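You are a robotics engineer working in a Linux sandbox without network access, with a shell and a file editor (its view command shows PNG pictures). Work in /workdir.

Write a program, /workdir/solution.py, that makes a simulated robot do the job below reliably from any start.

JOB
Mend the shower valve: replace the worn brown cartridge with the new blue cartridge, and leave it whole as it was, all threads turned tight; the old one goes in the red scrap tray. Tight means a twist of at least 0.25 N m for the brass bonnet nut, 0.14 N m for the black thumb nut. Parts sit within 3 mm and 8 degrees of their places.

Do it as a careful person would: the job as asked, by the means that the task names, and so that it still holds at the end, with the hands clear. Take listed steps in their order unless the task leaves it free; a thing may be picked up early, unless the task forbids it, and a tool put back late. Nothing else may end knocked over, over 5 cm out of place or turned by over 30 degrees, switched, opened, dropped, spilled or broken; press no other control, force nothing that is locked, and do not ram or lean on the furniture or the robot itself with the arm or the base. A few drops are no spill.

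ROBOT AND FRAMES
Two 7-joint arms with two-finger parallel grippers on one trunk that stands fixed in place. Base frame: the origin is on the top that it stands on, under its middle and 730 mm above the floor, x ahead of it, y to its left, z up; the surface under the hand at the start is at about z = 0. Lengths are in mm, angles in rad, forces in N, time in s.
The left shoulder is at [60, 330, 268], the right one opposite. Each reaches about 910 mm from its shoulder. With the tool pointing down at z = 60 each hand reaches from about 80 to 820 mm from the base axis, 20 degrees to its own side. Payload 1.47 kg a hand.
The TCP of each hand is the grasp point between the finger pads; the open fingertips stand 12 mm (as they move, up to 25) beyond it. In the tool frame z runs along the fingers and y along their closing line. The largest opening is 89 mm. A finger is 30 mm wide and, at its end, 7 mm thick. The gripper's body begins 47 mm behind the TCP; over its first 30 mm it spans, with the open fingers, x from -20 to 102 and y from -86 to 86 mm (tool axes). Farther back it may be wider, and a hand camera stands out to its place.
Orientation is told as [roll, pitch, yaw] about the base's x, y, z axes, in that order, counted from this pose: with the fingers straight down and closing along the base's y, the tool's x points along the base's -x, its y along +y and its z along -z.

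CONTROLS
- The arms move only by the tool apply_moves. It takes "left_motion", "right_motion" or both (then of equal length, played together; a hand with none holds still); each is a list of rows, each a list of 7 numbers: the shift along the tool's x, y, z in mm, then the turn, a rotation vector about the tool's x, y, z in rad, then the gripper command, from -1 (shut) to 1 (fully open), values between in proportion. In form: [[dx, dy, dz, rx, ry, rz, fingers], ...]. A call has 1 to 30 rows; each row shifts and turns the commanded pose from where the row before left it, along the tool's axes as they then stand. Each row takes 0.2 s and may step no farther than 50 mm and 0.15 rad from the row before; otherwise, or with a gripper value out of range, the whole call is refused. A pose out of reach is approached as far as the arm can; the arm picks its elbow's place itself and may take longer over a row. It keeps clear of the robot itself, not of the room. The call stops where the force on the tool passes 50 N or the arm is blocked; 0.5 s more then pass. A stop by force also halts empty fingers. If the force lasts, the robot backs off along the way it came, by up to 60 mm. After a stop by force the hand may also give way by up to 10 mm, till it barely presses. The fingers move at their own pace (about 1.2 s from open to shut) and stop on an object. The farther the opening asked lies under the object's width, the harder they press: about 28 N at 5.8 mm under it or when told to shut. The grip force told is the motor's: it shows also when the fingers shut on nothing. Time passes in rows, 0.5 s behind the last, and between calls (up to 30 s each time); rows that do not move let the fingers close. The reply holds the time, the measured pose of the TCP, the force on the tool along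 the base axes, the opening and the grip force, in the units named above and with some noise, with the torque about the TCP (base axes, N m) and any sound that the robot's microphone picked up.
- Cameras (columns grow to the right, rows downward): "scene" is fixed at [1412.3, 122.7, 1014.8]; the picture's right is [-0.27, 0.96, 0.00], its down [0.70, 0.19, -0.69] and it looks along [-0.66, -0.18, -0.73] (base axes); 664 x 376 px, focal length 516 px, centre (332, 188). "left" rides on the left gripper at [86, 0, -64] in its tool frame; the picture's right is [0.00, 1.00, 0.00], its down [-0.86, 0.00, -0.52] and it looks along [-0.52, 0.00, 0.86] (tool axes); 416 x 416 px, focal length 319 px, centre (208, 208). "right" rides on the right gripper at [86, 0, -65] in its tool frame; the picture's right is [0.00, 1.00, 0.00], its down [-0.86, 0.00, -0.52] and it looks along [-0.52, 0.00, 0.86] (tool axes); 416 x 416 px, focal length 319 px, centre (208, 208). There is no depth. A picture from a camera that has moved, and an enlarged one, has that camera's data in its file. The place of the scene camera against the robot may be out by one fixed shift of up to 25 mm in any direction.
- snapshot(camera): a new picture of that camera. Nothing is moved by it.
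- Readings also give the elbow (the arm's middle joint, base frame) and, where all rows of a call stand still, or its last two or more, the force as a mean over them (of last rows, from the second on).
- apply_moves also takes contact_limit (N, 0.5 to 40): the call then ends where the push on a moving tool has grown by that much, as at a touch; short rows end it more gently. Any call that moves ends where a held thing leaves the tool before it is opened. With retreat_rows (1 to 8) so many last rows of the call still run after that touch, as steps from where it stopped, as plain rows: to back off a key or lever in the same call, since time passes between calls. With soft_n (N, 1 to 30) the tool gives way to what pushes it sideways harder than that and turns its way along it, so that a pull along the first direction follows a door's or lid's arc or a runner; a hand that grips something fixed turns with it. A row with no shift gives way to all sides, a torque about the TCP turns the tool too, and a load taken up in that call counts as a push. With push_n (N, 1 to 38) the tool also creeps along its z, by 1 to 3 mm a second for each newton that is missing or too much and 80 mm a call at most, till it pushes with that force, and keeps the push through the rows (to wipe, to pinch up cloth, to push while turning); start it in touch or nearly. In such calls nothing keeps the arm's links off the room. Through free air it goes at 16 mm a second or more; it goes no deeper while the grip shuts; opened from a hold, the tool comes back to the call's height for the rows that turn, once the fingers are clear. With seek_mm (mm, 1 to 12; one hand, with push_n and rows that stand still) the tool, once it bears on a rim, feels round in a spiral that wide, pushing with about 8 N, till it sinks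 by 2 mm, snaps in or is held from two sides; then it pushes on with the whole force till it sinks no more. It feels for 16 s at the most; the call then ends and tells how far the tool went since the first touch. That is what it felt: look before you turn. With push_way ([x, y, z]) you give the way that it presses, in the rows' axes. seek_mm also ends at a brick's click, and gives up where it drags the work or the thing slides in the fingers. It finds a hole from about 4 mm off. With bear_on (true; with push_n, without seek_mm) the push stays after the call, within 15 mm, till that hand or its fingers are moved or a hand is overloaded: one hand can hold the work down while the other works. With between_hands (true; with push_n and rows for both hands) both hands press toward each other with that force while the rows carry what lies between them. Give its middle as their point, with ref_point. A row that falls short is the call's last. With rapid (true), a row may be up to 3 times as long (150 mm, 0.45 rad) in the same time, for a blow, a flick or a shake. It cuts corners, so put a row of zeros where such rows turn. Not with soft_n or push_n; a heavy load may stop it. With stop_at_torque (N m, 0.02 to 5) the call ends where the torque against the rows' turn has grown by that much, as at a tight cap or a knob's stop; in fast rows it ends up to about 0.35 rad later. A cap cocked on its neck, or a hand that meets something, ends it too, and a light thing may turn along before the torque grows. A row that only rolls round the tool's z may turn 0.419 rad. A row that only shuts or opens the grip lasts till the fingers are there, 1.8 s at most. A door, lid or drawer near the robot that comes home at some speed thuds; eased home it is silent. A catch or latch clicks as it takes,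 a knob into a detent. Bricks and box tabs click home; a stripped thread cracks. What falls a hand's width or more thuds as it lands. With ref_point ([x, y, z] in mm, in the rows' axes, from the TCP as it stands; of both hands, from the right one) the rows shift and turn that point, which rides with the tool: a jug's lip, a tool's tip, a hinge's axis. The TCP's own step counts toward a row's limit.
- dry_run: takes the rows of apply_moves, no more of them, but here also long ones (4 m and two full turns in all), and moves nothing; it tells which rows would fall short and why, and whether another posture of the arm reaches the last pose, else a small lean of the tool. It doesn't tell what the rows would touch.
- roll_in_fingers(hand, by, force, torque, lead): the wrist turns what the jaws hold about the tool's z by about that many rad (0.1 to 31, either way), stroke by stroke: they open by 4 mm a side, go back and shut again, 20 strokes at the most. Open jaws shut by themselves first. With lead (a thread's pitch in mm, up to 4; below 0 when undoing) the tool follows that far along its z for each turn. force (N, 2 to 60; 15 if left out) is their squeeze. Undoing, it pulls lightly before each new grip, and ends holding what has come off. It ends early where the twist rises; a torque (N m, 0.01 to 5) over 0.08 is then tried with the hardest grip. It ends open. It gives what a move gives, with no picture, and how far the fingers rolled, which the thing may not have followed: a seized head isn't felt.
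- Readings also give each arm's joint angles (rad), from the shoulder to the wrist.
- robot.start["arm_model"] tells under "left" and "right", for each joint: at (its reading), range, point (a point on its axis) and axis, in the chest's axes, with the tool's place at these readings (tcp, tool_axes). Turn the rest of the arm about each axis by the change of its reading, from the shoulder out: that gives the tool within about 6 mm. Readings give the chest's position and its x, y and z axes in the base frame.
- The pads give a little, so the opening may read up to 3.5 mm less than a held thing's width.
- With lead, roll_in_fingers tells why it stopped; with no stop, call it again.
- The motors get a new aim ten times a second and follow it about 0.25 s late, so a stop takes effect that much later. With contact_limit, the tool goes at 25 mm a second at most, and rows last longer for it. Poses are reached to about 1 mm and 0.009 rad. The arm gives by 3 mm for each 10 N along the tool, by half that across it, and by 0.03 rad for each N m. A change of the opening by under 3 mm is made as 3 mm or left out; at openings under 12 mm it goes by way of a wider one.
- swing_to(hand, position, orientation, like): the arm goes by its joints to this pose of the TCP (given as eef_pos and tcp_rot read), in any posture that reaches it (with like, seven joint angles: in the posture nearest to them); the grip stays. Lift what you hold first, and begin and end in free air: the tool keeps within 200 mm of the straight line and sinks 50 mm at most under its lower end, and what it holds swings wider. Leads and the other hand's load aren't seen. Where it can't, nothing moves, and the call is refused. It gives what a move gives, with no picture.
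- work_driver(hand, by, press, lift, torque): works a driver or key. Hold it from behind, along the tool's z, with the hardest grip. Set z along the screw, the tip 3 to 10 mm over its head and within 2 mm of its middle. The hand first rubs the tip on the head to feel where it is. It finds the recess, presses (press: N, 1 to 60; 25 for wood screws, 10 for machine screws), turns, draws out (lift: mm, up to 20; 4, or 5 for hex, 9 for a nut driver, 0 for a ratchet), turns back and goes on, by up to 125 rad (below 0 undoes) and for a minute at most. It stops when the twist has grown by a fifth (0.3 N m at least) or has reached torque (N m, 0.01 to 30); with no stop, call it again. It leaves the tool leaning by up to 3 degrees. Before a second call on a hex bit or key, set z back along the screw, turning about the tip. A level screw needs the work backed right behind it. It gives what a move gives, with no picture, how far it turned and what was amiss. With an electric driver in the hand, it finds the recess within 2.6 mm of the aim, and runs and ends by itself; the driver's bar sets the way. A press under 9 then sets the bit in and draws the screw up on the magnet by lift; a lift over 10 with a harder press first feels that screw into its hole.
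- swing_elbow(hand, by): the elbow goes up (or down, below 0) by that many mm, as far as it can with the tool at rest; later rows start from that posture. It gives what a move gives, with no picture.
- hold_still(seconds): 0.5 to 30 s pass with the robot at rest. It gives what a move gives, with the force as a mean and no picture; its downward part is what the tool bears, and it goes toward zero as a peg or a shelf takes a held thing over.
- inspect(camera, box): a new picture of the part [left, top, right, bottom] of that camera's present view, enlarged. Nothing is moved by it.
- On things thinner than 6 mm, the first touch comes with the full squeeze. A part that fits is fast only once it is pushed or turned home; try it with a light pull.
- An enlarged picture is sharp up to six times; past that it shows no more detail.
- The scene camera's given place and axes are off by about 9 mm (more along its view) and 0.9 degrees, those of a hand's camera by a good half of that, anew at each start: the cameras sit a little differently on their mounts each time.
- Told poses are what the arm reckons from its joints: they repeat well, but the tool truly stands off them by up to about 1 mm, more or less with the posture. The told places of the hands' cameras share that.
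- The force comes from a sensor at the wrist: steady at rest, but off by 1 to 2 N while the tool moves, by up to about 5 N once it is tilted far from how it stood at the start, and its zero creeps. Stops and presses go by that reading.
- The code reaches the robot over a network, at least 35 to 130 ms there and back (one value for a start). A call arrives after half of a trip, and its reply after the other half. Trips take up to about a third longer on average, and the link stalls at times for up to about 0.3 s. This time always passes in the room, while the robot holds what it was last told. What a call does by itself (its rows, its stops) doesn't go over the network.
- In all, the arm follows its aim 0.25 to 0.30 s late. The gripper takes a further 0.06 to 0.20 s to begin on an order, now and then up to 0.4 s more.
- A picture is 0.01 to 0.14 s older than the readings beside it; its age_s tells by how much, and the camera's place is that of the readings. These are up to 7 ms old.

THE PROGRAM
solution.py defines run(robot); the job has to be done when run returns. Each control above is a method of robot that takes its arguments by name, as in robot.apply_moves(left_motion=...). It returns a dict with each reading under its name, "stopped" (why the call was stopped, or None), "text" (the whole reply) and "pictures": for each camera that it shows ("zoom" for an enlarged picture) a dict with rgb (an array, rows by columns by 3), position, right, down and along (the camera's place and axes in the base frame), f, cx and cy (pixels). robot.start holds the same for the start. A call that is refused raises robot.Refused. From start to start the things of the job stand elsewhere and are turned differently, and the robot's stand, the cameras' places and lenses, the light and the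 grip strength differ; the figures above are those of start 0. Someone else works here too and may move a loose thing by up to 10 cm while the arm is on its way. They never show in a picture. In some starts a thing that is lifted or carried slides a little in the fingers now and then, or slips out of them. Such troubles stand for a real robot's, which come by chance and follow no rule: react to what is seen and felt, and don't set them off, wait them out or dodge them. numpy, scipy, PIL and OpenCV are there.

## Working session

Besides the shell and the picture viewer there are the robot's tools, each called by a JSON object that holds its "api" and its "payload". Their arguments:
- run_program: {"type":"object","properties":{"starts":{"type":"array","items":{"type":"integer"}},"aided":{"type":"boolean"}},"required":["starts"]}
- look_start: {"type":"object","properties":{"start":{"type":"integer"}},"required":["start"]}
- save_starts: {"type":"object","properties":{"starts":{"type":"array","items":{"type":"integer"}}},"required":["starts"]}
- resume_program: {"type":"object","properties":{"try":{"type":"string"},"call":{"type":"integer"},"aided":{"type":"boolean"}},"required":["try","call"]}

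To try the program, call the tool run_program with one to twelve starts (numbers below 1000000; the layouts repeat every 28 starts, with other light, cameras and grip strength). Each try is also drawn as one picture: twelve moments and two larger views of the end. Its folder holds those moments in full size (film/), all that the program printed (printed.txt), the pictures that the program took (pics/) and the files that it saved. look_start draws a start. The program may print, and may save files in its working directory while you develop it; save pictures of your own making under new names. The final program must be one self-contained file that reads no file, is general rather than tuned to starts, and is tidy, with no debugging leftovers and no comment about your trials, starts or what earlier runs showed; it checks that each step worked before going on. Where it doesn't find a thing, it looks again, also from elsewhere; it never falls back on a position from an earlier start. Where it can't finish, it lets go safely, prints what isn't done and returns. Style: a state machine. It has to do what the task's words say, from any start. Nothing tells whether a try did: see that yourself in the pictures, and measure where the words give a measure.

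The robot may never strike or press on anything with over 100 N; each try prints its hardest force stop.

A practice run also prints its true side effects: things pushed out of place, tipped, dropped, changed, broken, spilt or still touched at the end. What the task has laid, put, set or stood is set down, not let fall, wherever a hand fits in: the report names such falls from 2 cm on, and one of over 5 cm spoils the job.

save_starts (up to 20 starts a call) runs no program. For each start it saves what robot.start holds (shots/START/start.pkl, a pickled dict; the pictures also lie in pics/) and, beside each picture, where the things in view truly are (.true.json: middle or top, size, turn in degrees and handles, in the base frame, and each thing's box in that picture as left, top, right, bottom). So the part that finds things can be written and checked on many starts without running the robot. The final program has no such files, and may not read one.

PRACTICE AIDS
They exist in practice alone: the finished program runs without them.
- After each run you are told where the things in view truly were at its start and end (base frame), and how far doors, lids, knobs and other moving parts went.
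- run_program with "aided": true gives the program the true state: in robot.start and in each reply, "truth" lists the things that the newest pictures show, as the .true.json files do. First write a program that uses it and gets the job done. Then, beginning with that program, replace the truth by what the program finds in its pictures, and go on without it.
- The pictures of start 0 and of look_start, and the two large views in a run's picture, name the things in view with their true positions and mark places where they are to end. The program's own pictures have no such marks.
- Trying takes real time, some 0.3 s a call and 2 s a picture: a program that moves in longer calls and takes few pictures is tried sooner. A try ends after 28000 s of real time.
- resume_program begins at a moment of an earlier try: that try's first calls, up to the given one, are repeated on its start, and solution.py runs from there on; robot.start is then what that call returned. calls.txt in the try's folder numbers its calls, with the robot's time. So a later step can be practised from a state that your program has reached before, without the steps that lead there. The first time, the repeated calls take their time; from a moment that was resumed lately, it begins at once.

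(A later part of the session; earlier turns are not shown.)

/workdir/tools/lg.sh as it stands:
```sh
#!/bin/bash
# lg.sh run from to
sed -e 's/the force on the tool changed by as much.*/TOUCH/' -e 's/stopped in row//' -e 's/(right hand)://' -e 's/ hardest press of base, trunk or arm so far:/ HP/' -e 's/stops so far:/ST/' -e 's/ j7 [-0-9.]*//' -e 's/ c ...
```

View /workdir/out/b.png

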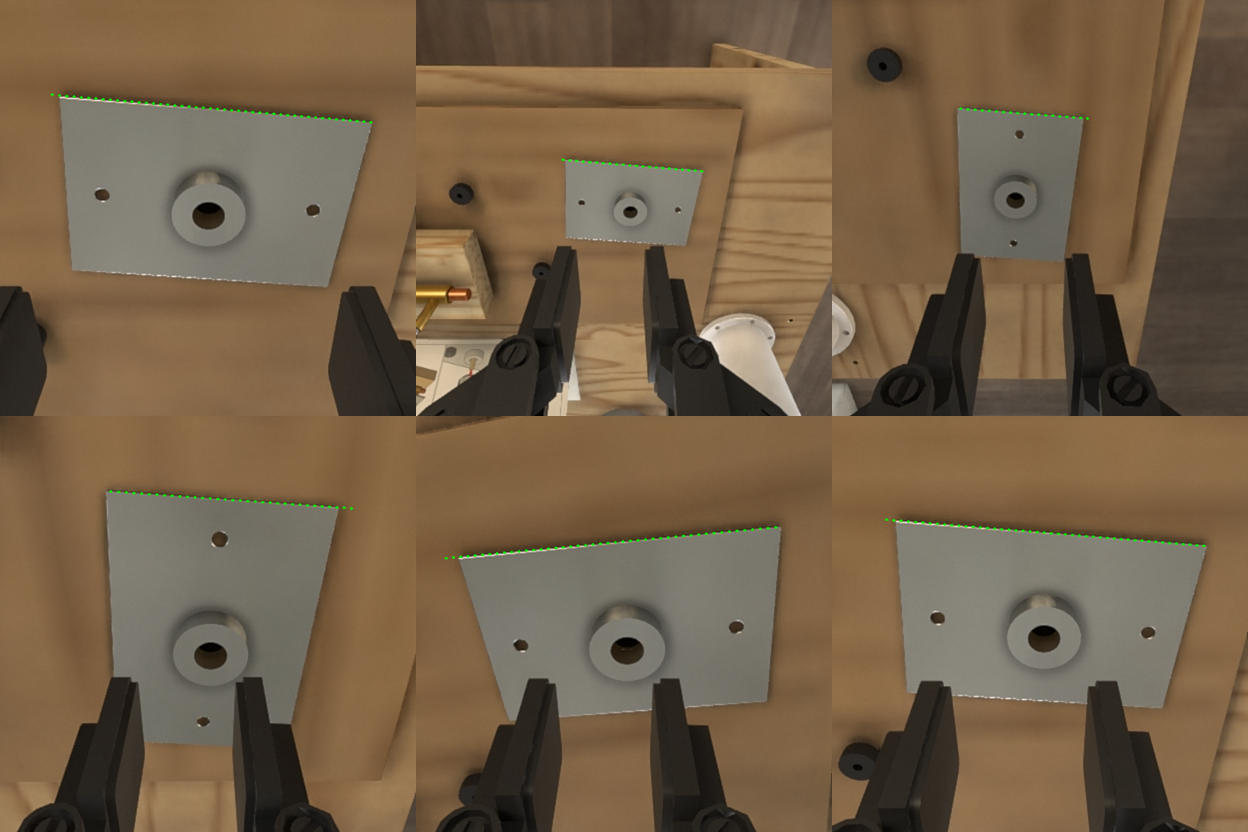

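```bash
cd /workdir && grep "^==" runs/021_start8/printed.txt | tail -22 | head -14;  tools/lg.sh 021_start8 "== fit_on .brass" "== check_seat .knob" | sed 's/HP 58 N ST 5//' | awk '/fit_on/{p=1} /pick_up/{p=0} p' | grep -v "^ #.*apply[2-9][0-9]* .*gap [0-9.]* *$" | grep -v "apply1[0-9] " | cut -c1-170 | head -120; tools/lg.sh 021_start8 "== take_off .brass" "== park .brass";  tools/lg.sh 021_start5 "== take_off .brass" "== park .brass"
```

```text
== put_aside [new cartridge] call 1116 t2138 wall3616
== pick_up [new cartridge] call 1120 t2147 wall3633
== fit_on [new cartridge] call 1128 t2163 wall3653
== check_seat [new cartridge] call 1169 t2198 wall3765
== pick_up [brass bonnet nut] call 1172 t2200 wall3769
== fit_on [brass bonnet nut] call 1181 t2213 wall3785
== check_seat [brass bonnet nut] call 1195 t2318 wall4009
== pick_up [cover plate] call 1197 t2320 wall4012
== fit_on [cover plate] call 1206 t2333 wall4033
== check_seat [cover plate] call 1238 t2363 wall4115
== pick_up [black thumb nut] call 1240 t2364 wall4117
== fit_on [black thumb nut] call 1249 t2376 wall4134
== check_seat [black thumb nut] call 1263 t2542 wall4528
== pick_up [black thumb nut] call 1265 t2545 wall4531
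== fit_on [brass bonnet nut] call 1181 t2213 wall3785
 fit (v109) (P[556.4 -71.05 242.35] tilt0.1@-89 yaw-43.9 0.87)
 fit (v109) (P[556.35 -71.05 242.31] tilt0.1@-57 yaw-43.9 0.87)
 grip [-2.13 0.04 32.09] tilt [-0.04 -0.04] spin -1.3
 #1184 t2217 apply1 [557.9, -72.6, 274.4] [-0.001, -0.002, 2.353] F [-0.1, -1.0, -1.5] gap 48.5 
 fit (v110) (P[ 594.07 -106.1 0. ] yaw45.5 0.53)
 fit (v111) (P[ 593.74 -105.75 0. ] yaw45.5 0.62)
 aim_at_guide brass bonnet nut -> P[ 593.74 -105.75 88. ] yaw45.5
 #1188 t2220 apply1 [595.7, -107.7, 194.3] [-0.001, -0.002, 2.353] F [0.1, -0.9, -1.7] gap 48.5 
 #1189 t2224 apply19c [594.8, -106.8, 124.9] [-0.001, 0.0, 2.354] F [0.1, -1.1, 0.1] gap 48.5  19 TOUCH
 #1190 t2226 apply1 [595.2, -108.0, 124.6] [-0.001, 0.0, 2.354] F [0.0, -1.1, -0.5] gap 58.0 
 #1191 t2226 apply1 [594.7, -106.8, 122.4] [-0.001, 0.0, 2.354] F [0.2, -1.2, -0.5] gap 58.0 
 #1192 t2227 apply1 [593.0, -104.8, 122.3] [-0.001, 0.0, 2.354] F [0.2, -1.1, -0.6] gap 58.0 
 #1193 t2292 roll_0 [593.9, -105.3, 118.8] [0.0, -0.01, 0.941] F [0.3, -0.9, -0.5] gap 72.8  fingers rolled: 17.104 strokes: 6
 #1194 t2317 roll_0 [593.3, -105.8, 118.0] [-0.007, 0.016, -3.068] F [0.2, -1.2, -0.4] gap 73.2  fingers rolled: 1.623 strokes: 3 stopped: the twist at the wrist rose to 
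== check_seat [brass bonnet nut] call 1195 t2318 wall4009
 fit (v112) (P[ 593.44 -105.35 0. ] yaw45.4 0.53)
 fit (v112) (P[ 593.44 -105.35 88.15] yaw45.4 0.59)
== fit_on [cover plate] call 1206 t2333 wall4033
 fit (v114) (P[555.7 -71.44 243.71] tilt0.2@116 yaw45.0 0.74)
 fit (v114) (P[555.7 -71.58 243.85] tilt0.3@105 yaw45.0 0.73)
 grip [-0.87 0.1 30.15] tilt [-0.23 -0.07] spin -90.0
 #1209 t2337 apply1 [556.4, -72.1, 273.7] [0.0, 0.0, 2.356] F [0.2, -0.9, -2.4] gap 40.1 
 fit (v115) (P[ 593.54 -105.7 0. ] yaw45.3 0.54)
 aim_at_guide cover plate -> P[ 593.54 -105.7 118. ] yaw45.3
 #1212 t2340 apply1 [593.5, -106.3, 189.7] [0.0, -0.002, 2.361] F [0.5, -1.0, -2.1] gap 40.1 
 #1213 t2340 apply1 [593.6, -106.2, 190.1] [-0.002, -0.002, 2.361] F [0.6, -1.0, -2.2] gap 40.1 
 #1214 t2341 apply1 [594.3, -107.0, 191.9] [-0.002, -0.002, 2.361] F [0.5, -0.9, -2.2] gap 40.1 
 #1215 t2344 apply12c [594.2, -106.4, 150.1] [-0.002, -0.002, 2.361] F [0.3, -0.9, -1.6] gap 40.1  12 TOUCH
 #1216 t2345 apply1 [594.5, -106.1, 150.0] [-0.002, -0.002, 2.361] F [-1.1, -1.4, 2.5] gap 40.1 
 #1217 t2346 apply1 [594.5, -106.0, 150.0] [-0.002, -0.002, 2.361] F [-0.7, -1.4, 4.9] gap 40.1 
 #1218 t2347 apply1 [594.6, -105.9, 149.9] [-0.002, -0.002, 2.361] F [-3.0, -2.4, 9.5] gap 40.1 
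 #1219 t2347 apply1 [594.5, -105.9, 149.8] [-0.005, 0.0, 2.362] F [-3.1, -2.4, 11.7] gap 40.1 
 #1220 t2348 apply1 [594.5, -105.9, 149.7] [-0.009, 0.002, 2.361] F [-3.7, -2.6, 15.5] gap 40.1 
 #1221 t2349 apply1 [594.4, -105.9, 149.6] [-0.01, 0.004, 2.361] F [-3.2, -2.5, 17.7] gap 40.1 
 #1222 t2350 apply1 [594.4, -106.0, 148.7] [-0.017, 0.005, 2.361] F [-1.5, -1.6, 18.4] gap 40.1 
 #1223 t2351 apply1 [594.4, -106.0, 148.4] [-0.017, 0.005, 2.361] F [-1.1, -1.5, 21.6] gap 40.1 
 #1224 t2351 apply1 [594.1, -106.2, 147.0] [-0.012, 0.001, 2.361] F [-1.8, -1.4, 23.2] gap 40.1 heard: snap 
 #1225 t2352 apply1 [594.1, -106.2, 147.0] [-0.014, 0.0, 2.361] F [-2.0, -1.9, 27.4] gap 40.1 
 #1226 t2353 apply1 [594.1, -106.2, 146.9] [-0.014, 0.0, 2.361] F [-3.7, -2.5, 30.6] gap 40.1 
 #1227 t2354 apply1 [594.1, -106.2, 146.9] [-0.016, 0.002, 2.361] F [-2.8, -2.1, 32.8] gap 40.1 
 #1228 t2355 apply1 [594.1, -106.2, 146.9] [-0.016, 0.002, 2.361] F [-2.8, -2.0, 36.6] gap 40.1 
 #1229 t2355 apply1 [594.0, -106.3, 146.9] [-0.016, 0.002, 2.361] F [15.7, 5.6, 8.5] gap 40.1 
 #1230 t2356 apply1 [593.9, -106.3, 146.9] [-0.014, 0.002, 2.361] F [12.4, 3.1, 3.2] gap 40.1 
 #1231 t2357 apply1 [594.0, -106.3, 147.0] [-0.012, -0.002, 2.361] F [6.1, 1.4, 1.4] gap 40.1 
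 #1232 t2358 apply1 [594.0, -106.3, 147.0] [-0.012, -0.002, 2.361] F [4.2, -0.6, 0.9] gap 40.1 
 #1233 t2358 apply1 [594.0, -106.3, 147.0] [-0.012, -0.003, 2.361] F [2.7, -0.1, 0.9] gap 40.1 
 #1234 t2359 apply1 [594.0, -106.3, 147.0] [-0.011, -0.003, 2.363] F [4.7, 0.6, -2.3] gap 40.1 
 #1235 t2360 apply1 [594.1, -106.3, 147.0] [-0.01, -0.005, 2.363] F [2.8, -0.2, -1.3] gap 40.1 
 #1236 t2361 apply1 [594.1, -106.3, 147.0] [-0.009, -0.007, 2.363] F [-0.2, -1.5, -0.1] gap 40.1 
 #1237 t2362 apply1 [593.6, -106.3, 146.3] [0.0, -0.011, 2.363] F [0.4, -1.0, -0.1] gap 55.7 
== check_seat [cover plate] call 1238 t2363 wall4115
 fit (v116) (P[ 593.49 -105.47 0. ] yaw45.4 0.68)
 fit (v116) (P[ 593.49 -105.47 118.15] yaw45.4 0.81)
== fit_on [black thumb nut] call 1249 t2376 wall4134
 fit (v118) (P[556.18 -71.87 244.33] tilt0.6@-133 yaw-99.2 0.92)
 fit (v118) (P[555.62 -71.36 243.57] tilt0.8@-146 yaw-98.8 0.93)
 grip [-1.13 -0.03 29.52] tilt [0.08 0.79] spin 53.4
 #1252 t2379 apply1 [556.1, -72.0, 273.8] [-0.002, 0.004, 2.351] F [0.4, -0.6, -0.7] gap 23.2 
 fit (v119) (P[ 593.49 -105.35 0. ] yaw45.5 0.76)
 fit (v120) (P[ 593.65 -105.47 0. ] yaw45.5 0.65)
 aim_at_guide black thumb nut -> P[ 551.59 -148.26 121. ] yaw45.5
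 #1256 t2382 apply1 [551.8, -148.9, 172.0] [0.012, 0.007, 2.351] F [0.6, -1.0, -0.6] gap 23.2 
 #1257 t2384 apply6c [551.8, -148.2, 156.4] [0.012, 0.007, 2.351] F [-0.1, -0.9, 0.1] gap 23.2  6 TOUCH
 #1258 t2385 apply1 [551.8, -148.2, 156.4] [0.012, 0.007, 2.351] F [0.3, -0.8, -0.3] gap 33.2 
 #1259 t2386 apply1 [551.5, -148.4, 156.1] [0.0, 0.002, 2.351] F [0.4, -0.9, -0.2] gap 33.2 
 #1260 t2447 roll_0 [551.4, -148.1, 153.7] [-0.01, -0.012, 0.777] F [0.6, -1.0, -0.4] gap 35.1  fingers rolled: 17.279 strokes: 7
 #1261 t2507 roll_0 [551.4, -148.5, 150.4] [-0.011, 0.007, 0.768] F [0.3, -0.6, -0.3] gap 35.1  fingers rolled: 15.708 strokes: 6
 #1262 t2541 roll_0 [552.2, -148.4, 148.5] [0.01, 0.005, -3.063] F [0.3, -0.4, -0.1] gap 35.1  fingers rolled: 4.73 strokes: 4 stopped: the twist at the wrist rose to the
== check_seat [black thumb nut] call 1263 t2542 wall4528
 fit (v121) (P[ 593.5 -105.24 0. ] yaw45.4 0.70)
 fit (v121) (P[ 551.39 -147.98 121.04] yaw45.4 0.78)
== fit_on [black thumb nut] call 1293 t2579 wall4587
 fit (v128) (P[555.94 -71.45 243.42] tilt0.2@-29 yaw-21.1 0.92)
 fit (v128) (P[555.61 -71.18 243. ] tilt0.1@-65 yaw-21.0 0.92)
 grip [-1.15 0.05 30.6 ] tilt [-0.01 0.04] spin -24.2
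 #1296 t2583 apply1 [556.4, -72.4, 273.4] [-0.002, -0.002, 2.354] F [0.4, -0.5, -0.4] gap 23.2 
 fit (v129) (P[ 593.55 -105.49 0. ] yaw45.5 0.74)
 fit (v130) (P[ 593.67 -105.49 0. ] yaw45.5 0.59)
 aim_at_guide black thumb nut -> P[635.7 -62.67 121. ] yaw45.5
 #1300 t2586 apply1 [636.1, -63.5, 173.6] [-0.002, -0.002, 2.352] F [0.2, -0.4, -0.3] gap 23.2 
 #1301 t2587 apply6c [635.8, -62.9, 157.9] [-0.002, -0.004, 2.354] F [0.1, -0.2, 0.1] gap 23.2  6 TOUCH
 #1302 t2588 apply1 [636.3, -63.9, 157.7] [0.0, -0.004, 2.354] F [0.3, -0.5, -0.2] gap 33.2 
 #1303 t2589 apply1 [636.1, -63.6, 156.6] [0.003, 0.005, 2.353] F [0.3, -0.3, -0.2] gap 33.2 
 #1304 t2652 roll_0 [636.1, -62.9, 152.5] [0.004, 0.003, 0.595] F [0.2, -0.5, 0.0] gap 35.1  fingers rolled: 17.453 strokes: 7
 #1305 t2711 roll_0 [635.9, -62.9, 148.8] [0.014, -0.011, 0.599] F [0.5, -0.3, 0.1] gap 35.1  fingers rolled: 15.708 strokes: 6
 #1306 t2736 roll_0 [635.7, -63.3, 148.4] [-0.003, -0.007, 1.712] F [0.3, -0.4, -0.1] gap 35.1  fingers rolled: 1.85 strokes: 3 stopped: the twist at the wrist rose to th
== check_seat [black thumb nut] call 1307 t2737 wall4943
 fit (v131) (P[ 593.23 -105.53 0. ] yaw45.4 0.67)
 fit (v131) (P[635.33 -62.79 121.79] yaw45.4 0.77)
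== fit_on [knob] call 1317 t2750 wall4963
 #1319 t2754 apply1 [556.6, -72.3, 274.7] [0.0, 0.0, 2.353] F [0.4, 0.0, -0.5] gap 43.1 
 fit (v133) (P[556.92 -72.48 246.42] tilt0.7@164 yaw77.2 0.67)
 fit (v133) (P[557.2 -72.72 246.7 ] tilt0.6@167 yaw48.8 0.63)
 grip [ 0.72 -0.13 28. ] tilt [-0.49 0.31] spin -94.0
 #1321 t2756 apply1 [556.6, -72.3, 274.4] [0.0, 0.0, 2.353] F [0.6, -0.1, -0.4] gap 43.1 
 fit (v134) (P[ 593.52 -105.49 0. ] yaw45.5 0.71)
 fit (v135) (P[ 593.37 -105.43 0. ] yaw45.5 0.57)
 aim_at_guide knob -> P[ 593.37 -105.43 139. ] yaw45.5
 #1325 t2758 apply1 [593.4, -105.2, 189.3] [0.011, -0.013, 2.347] F [0.5, -0.1, -0.5] gap 43.1 
 #1326 t2759 apply1 [593.5, -105.1, 189.1] [0.011, -0.013, 2.347] F [0.5, -0.3, -0.5] gap 43.1 
 #1327 t2761 apply7c [593.3, -105.3, 180.3] [0.011, -0.013, 2.347] F [0.5, 0.0, 0.2] gap 43.1  5 TOUCH
 #1328 t2762 apply1 [593.3, -105.3, 180.3] [0.011, -0.013, 2.347] F [3.8, 1.3, -6.2] gap 43.1 
 #1329 t2762 apply1 [593.1, -105.5, 180.3] [0.004, -0.009, 2.356] F [3.0, 1.0, -6.3] gap 43.1 
 #1330 t2764 apply1 [593.4, -104.1, 189.0] [0.002, -0.009, 2.356] F [0.5, 0.0, -0.5] gap 43.1 
 #1331 t2765 apply5c [593.8, -105.3, 180.1] [0.004, -0.009, 2.356] F [0.1, -0.3, 0.2] gap 43.1  5 TOUCH
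 #1332 t2766 apply1 [593.7, -105.4, 180.1] [0.004, -0.007, 2.356] F [3.9, 0.0, -6.0] gap 43.1 
 #1333 t2767 apply1 [593.6, -105.3, 180.1] [0.005, -0.004, 2.346] F [4.7, -0.5, -6.2] gap 43.1 
 #1334 t2768 apply1 [593.0, -102.0, 187.3] [0.007, -0.006, 2.354] F [0.7, -0.1, -0.8] gap 43.1 
 #1335 t2769 apply5c [593.6, -102.0, 183.6] [0.005, -0.003, 2.354] F [0.5, 0.0, 0.1] gap 43.1  3 TOUCH
 #1336 t2771 apply1 [592.4, -102.2, 187.0] [0.005, -0.003, 2.354] F [0.5, -0.2, -0.8] gap 43.1 
 #1337 t2772 apply1 [591.6, -104.7, 187.0] [0.007, -0.016, 2.354] F [0.7, 0.2, -0.4] gap 43.1 
 #1338 t2773 apply6c [593.0, -105.3, 180.2] [0.002, -0.01, 2.353] F [5.4, 0.5, -3.3] gap 43.1  4 TOUCH
 #1339 t2774 apply1 [593.0, -105.4, 180.2] [0.003, -0.01, 2.353] F [9.0, 1.9, -9.6] gap 43.1 
 #1340 t2774 apply1 [592.3, -105.4, 180.1] [0.009, -0.01, 2.353] F [9.6, 2.4, -9.9] gap 43.1 
 #1341 t2775 apply1 [590.9, -106.0, 190.0] [0.009, -0.012, 2.353] F [0.7, 0.1, -1.1] gap 43.1 
 #1342 t2777 apply5c [591.5, -106.1, 180.0] [0.005, -0.012, 2.353] F [1.0, 0.1, 0.1] gap 43.1  5 TOUCH
 #1343 t2778 apply1 [591.2, -106.2, 179.9] [-0.003, -0.007, 2.353] F [7.0, 1.4, 0.4] gap 43.1 
 #1344 t2778 apply1 [591.2, -106.2, 179.9] [-0.003, -0.007, 2.353] F [4.9, 0.4, 4.9] gap 43.1 
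 #1345 t2779 apply1 [591.0, -106.3, 179.9] [-0.007, -0.005, 2.353] F [5.5, 0.9, 6.5] gap 43.1 
== take_off [brass bonnet nut] call 99 t508 wall974
 #100 t510 apply10 [615.2, -130.5, 242.8] [0.0, -0.002, 2.353] F [-0.1, 0.5, -1.1] gap 55.7
 fit (v15) (P[ 594.03 -105.38 0. ] yaw45.1 0.51)
 first_hold brass bonnet nut -> Hold([ 594.03 -105.38 118. ] lean[0. 0. 0.] side-15 w50 o65 c0.88)
 #103 t512 apply1 [614.7, -130.5, 242.7] [-0.002, -0.002, 2.355] F [-0.1, 0.3, -1.0] gap 64.4
 #104 t514 apply7 [594.8, -105.6, 143.6] [0.001, 0.002, 2.877] F [-0.2, 0.4, -0.4] gap 64.4
 #105 t516 apply7c [594.0, -105.4, 117.3] [0.001, 0.0, 2.877] F [-0.4, 0.4, -1.2] gap 64.4
 #106 t518 apply1 [594.0, -105.3, 117.5] [0.001, 0.0, 2.877] F [-1.2, -0.1, -0.2] gap 49.6
 #107 t586 roll_0 [594.7, -105.4, 121.0] [-0.009, -0.007, 0.443] F [-0.5, 0.4, -1.1] gap 73.9 fingers rolled: -16.406 strokes: 6
 #108 t662 roll_0 [593.5, -106.6, 123.9] [-0.007, -0.005, 0.445] F [-0.4, 0.2, -1.2] gap 74.5 fingers rolled: -12.584 strokes: 7
 #109 t730 roll_0 [593.1, -105.4, 125.7] [0.002, 0.007, -2.76] F [-0.4, 0.3, -1.2] gap 73.9 fingers rolled: -6.248 strokes: 6
 #110 t739 roll_0 [593.6, -105.9, 131.4] [0.002, -0.009, 0.566] F [-0.5, 0.1, -2.5] gap 48.5 fingers rolled: -3.316 strokes: 2 stopped: it has come off its thread and is still held
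 #111 t740 apply3c [593.1, -105.7, 143.7] [0.002, -0.008, 0.564] F [-0.3, 0.2, -2.3] gap 48.5
== park [brass bonnet nut] call 111 t740 wall1430
== take_off [brass bonnet nut] call 100 t517 wall985
 #101 t520 apply10 [546.5, -121.4, 234.7] [0.002, -0.002, 2.354] F [0.1, 0.0, 0.3] gap 54.4
 #102 t521 apply1 [544.2, -120.0, 234.6] [0.0, -0.002, 2.363] F [-0.5, 0.1, 0.2] gap 54.4
 fit (v15) (P[ 523.79 -106.35 0. ] yaw45.3 0.50)
 first_hold brass bonnet nut -> Hold([ 523.79 -106.35 118. ] lean[0. 0. 0.] side-15 w50 o65 c0.88)
 #105 t522 apply1 [544.3, -120.1, 234.6] [0.002, -0.002, 2.363] F [-0.4, -0.1, 0.4] gap 65.3
 #106 t524 apply7 [523.7, -105.5, 143.2] [0.0, -0.002, 2.887] F [-0.4, 0.0, 0.0] gap 65.3
 #107 t526 apply7c [523.6, -105.9, 117.5] [-0.002, -0.002, 2.887] F [-0.1, 0.1, 0.4] gap 65.3
 #108 t528 apply1 [523.6, -106.1, 117.6] [0.0, -0.002, 2.887] F [-0.3, 1.0, 1.2] gap 49.6
 #109 t597 roll_0 [523.2, -106.1, 122.0] [-0.005, -0.004, 0.789] F [-0.2, 0.1, 0.4] gap 74.1 fingers rolled: -16.755 strokes: 6
 #110 t657 roll_0 [522.5, -106.1, 129.0] [-0.005, -0.012, 0.623] F [0.0, -0.2, -0.5] gap 49.6 fingers rolled: -10.297 strokes: 6 stopped: it has come off its thread and is still held
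 #111 t658 apply3c [522.3, -105.9, 141.1] [-0.005, -0.012, 0.623] F [0.2, 0.0, -0.5] gap 49.6
== park [brass bonnet nut] call 111 t658 wall1266
```

```bash
cd /workdir && tools/lg.sh 021_start8 "== pick_up .black thumb nut. call 1265" "== fit_on" | sed 's/HP 58 N ST 5//' | cut -c1-170;  grep -c "" runs/021_start8/printed.txt; grep "grip \[" runs/021_start[05]/printed.txt | cut -c1-120
```

```text
== pick_up [black thumb nut] call 1265 t2545 wall4531
 #1266 t2547 apply8 [474.1, -243.9, 117.9] [0.0, 0.0, 2.351] F [0.2, -0.5, -0.1] gap 35.1 
 fit (v122) (P[ 466.41 -231.82 12. ] tilt0.0@75 yaw-15.2 0.01)
 confirm black thumb nut -> False
 #1268 t2549 apply5 [550.3, -322.7, 290.2] [0.0, 0.0, 2.351] F [0.6, -0.3, -0.4] gap 35.1 
 #1270 t2552 apply12 [570.5, -218.3, 215.7] [0.0, 0.002, -2.362] F [0.3, -0.7, -0.2] gap 35.1 
 #1272 t2554 apply3 [530.0, -242.6, 117.6] [0.0, 0.003, -2.365] F [0.4, -0.5, -0.2] gap 35.1 
 #1274 t2557 apply13 [524.0, -259.5, 117.2] [-0.005, -0.004, 2.176] F [0.3, -0.5, -0.1] gap 35.1 
 fit (v125 v126) (P[ 519.08 -246.65 12.71] tilt12.8@-53 yaw9.6 0.63)
 recognise black thumb nut [ 520.25 -248.47 22.78] -> P[ 519.08 -246.65 12.71] tilt12.8@-53 yaw9.6
 examine black thumb nut v123 [183.27 174.93] -> P[ 519.08 -246.65 12.71] tilt12.8@-53 yaw9.6
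 first_hold black thumb nut -> None
== turn_upright [black thumb nut] call 1275 t2557 wall4549
 #1277 t2559 apply1 [524.0, -259.5, 117.0] [-0.005, -0.003, 2.18] F [0.3, -0.4, -0.1] gap 40.1 
 #1278 t2561 apply8 [524.1, -253.4, 61.4] [0.0, -0.175, 2.208] F [0.3, -0.3, -0.1] gap 40.1 
 #1279 t2562 apply5c [521.8, -250.6, 41.4] [0.0, -0.175, 2.21] F [0.4, -0.3, 0.0] gap 40.1 
 #1280 t2564 apply1 [521.8, -250.5, 41.4] [0.0, -0.175, 2.21] F [0.3, -0.4, 0.0] gap 23.9 
 #1281 t2565 apply3c [521.4, -250.7, 53.7] [0.0, -0.175, 2.21] F [0.4, -0.5, -0.6] gap 23.9 
 #1282 t2567 apply7 [465.3, -259.1, 66.2] [0.004, 0.05, 2.349] F [0.5, -0.4, -0.4] gap 23.9 
 #1283 t2569 apply11c [465.2, -259.3, 42.4] [0.004, 0.05, 2.349] F [-0.4, -0.3, 0.7] gap 23.2  8 TOUCH
 #1284 t2570 apply1 [465.2, -259.3, 42.3] [0.004, 0.05, 2.349] F [0.1, -0.3, -0.2] gap 38.4 
 #1285 t2572 apply2 [464.7, -258.5, 62.5] [0.004, 0.05, 2.349] F [0.5, -0.3, 0.0] gap 38.4 
== pick_up [black thumb nut] call 1285 t2572 wall4575
 #1286 t2573 apply3 [473.9, -272.8, 117.2] [-0.002, 0.0, 2.354] F [0.2, -0.3, -0.4] gap 38.4 
 fit (v127) (P[ 467.65 -262. 12. ] yaw0.0 0.84)
 confirm black thumb nut -> True
 first_hold black thumb nut -> Hold([ 467.65 -262. 41.5 ] lean[0. 0. 0.] side-45 w25 o40 c0.27)
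 #1289 t2574 apply1 [473.9, -272.8, 117.1] [-0.002, -0.002, 2.354] F [0.3, -0.3, -0.1] gap 38.4 
 #1290 t2575 apply3 [467.7, -262.1, 61.1] [0.0, -0.002, 2.354] F [0.3, -0.5, -0.2] gap 38.4 
 #1291 t2577 apply5c [468.0, -261.5, 42.2] [-0.002, -0.002, 2.354] F [0.4, -0.5, -0.3] gap 38.4 
 #1292 t2578 apply1 [468.0, -261.7, 42.2] [-0.002, -0.002, 2.354] F [0.3, -0.5, -0.2] gap 23.2 
 #1293 t2579 apply3c [467.7, -262.3, 53.9] [-0.002, -0.002, 2.354] F [0.3, -0.4, -0.4] gap 23.2 
== fit_on [black thumb nut] call 1293 t2579 wall4587
1670
runs/021_start0/printed.txt:  grip [-1.61  0.17 77.91] tilt [-0.1   0.16] spin -91.4
runs/021_start0/printed.txt:  grip [ 0.45  0.02 78.04] tilt [-0.68  0.34] spin -47.4
runs/021_start0/printed.txt:  grip [-0.08  0.14 30.21] tilt [0.   0.41] spin 32.1
runs/021_start0/printed.txt:  grip [ 0.21  0.32 34.26] tilt [-0.09 -0.17] spin -95.2
runs/021_start0/printed.txt:  grip [-0.54  0.26 29.75] tilt [-0.02  0.16] spin 22.8
runs/021_start0/printed.txt:  grip [ 0.57  0.26 30.36] tilt [0.05 0.18] spin -15.6
runs/021_start0/printed.txt:  grip [ 0.79  0.25 30.03] tilt [-1.01  0.14] spin -94.7
runs/021_start5/printed.txt:  grip [-0.45 -0.05 78.52] tilt [-0.46 -0.  ] spin -94.7
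runs/021_start5/printed.txt:  grip [-0.16 -0.08 79.58] tilt [-0.99  0.01] spin -53.6
runs/021_start5/printed.txt:  grip [-0.24  0.05 30.2 ] tilt [ 0.21 -0.06] spin 0.7
```

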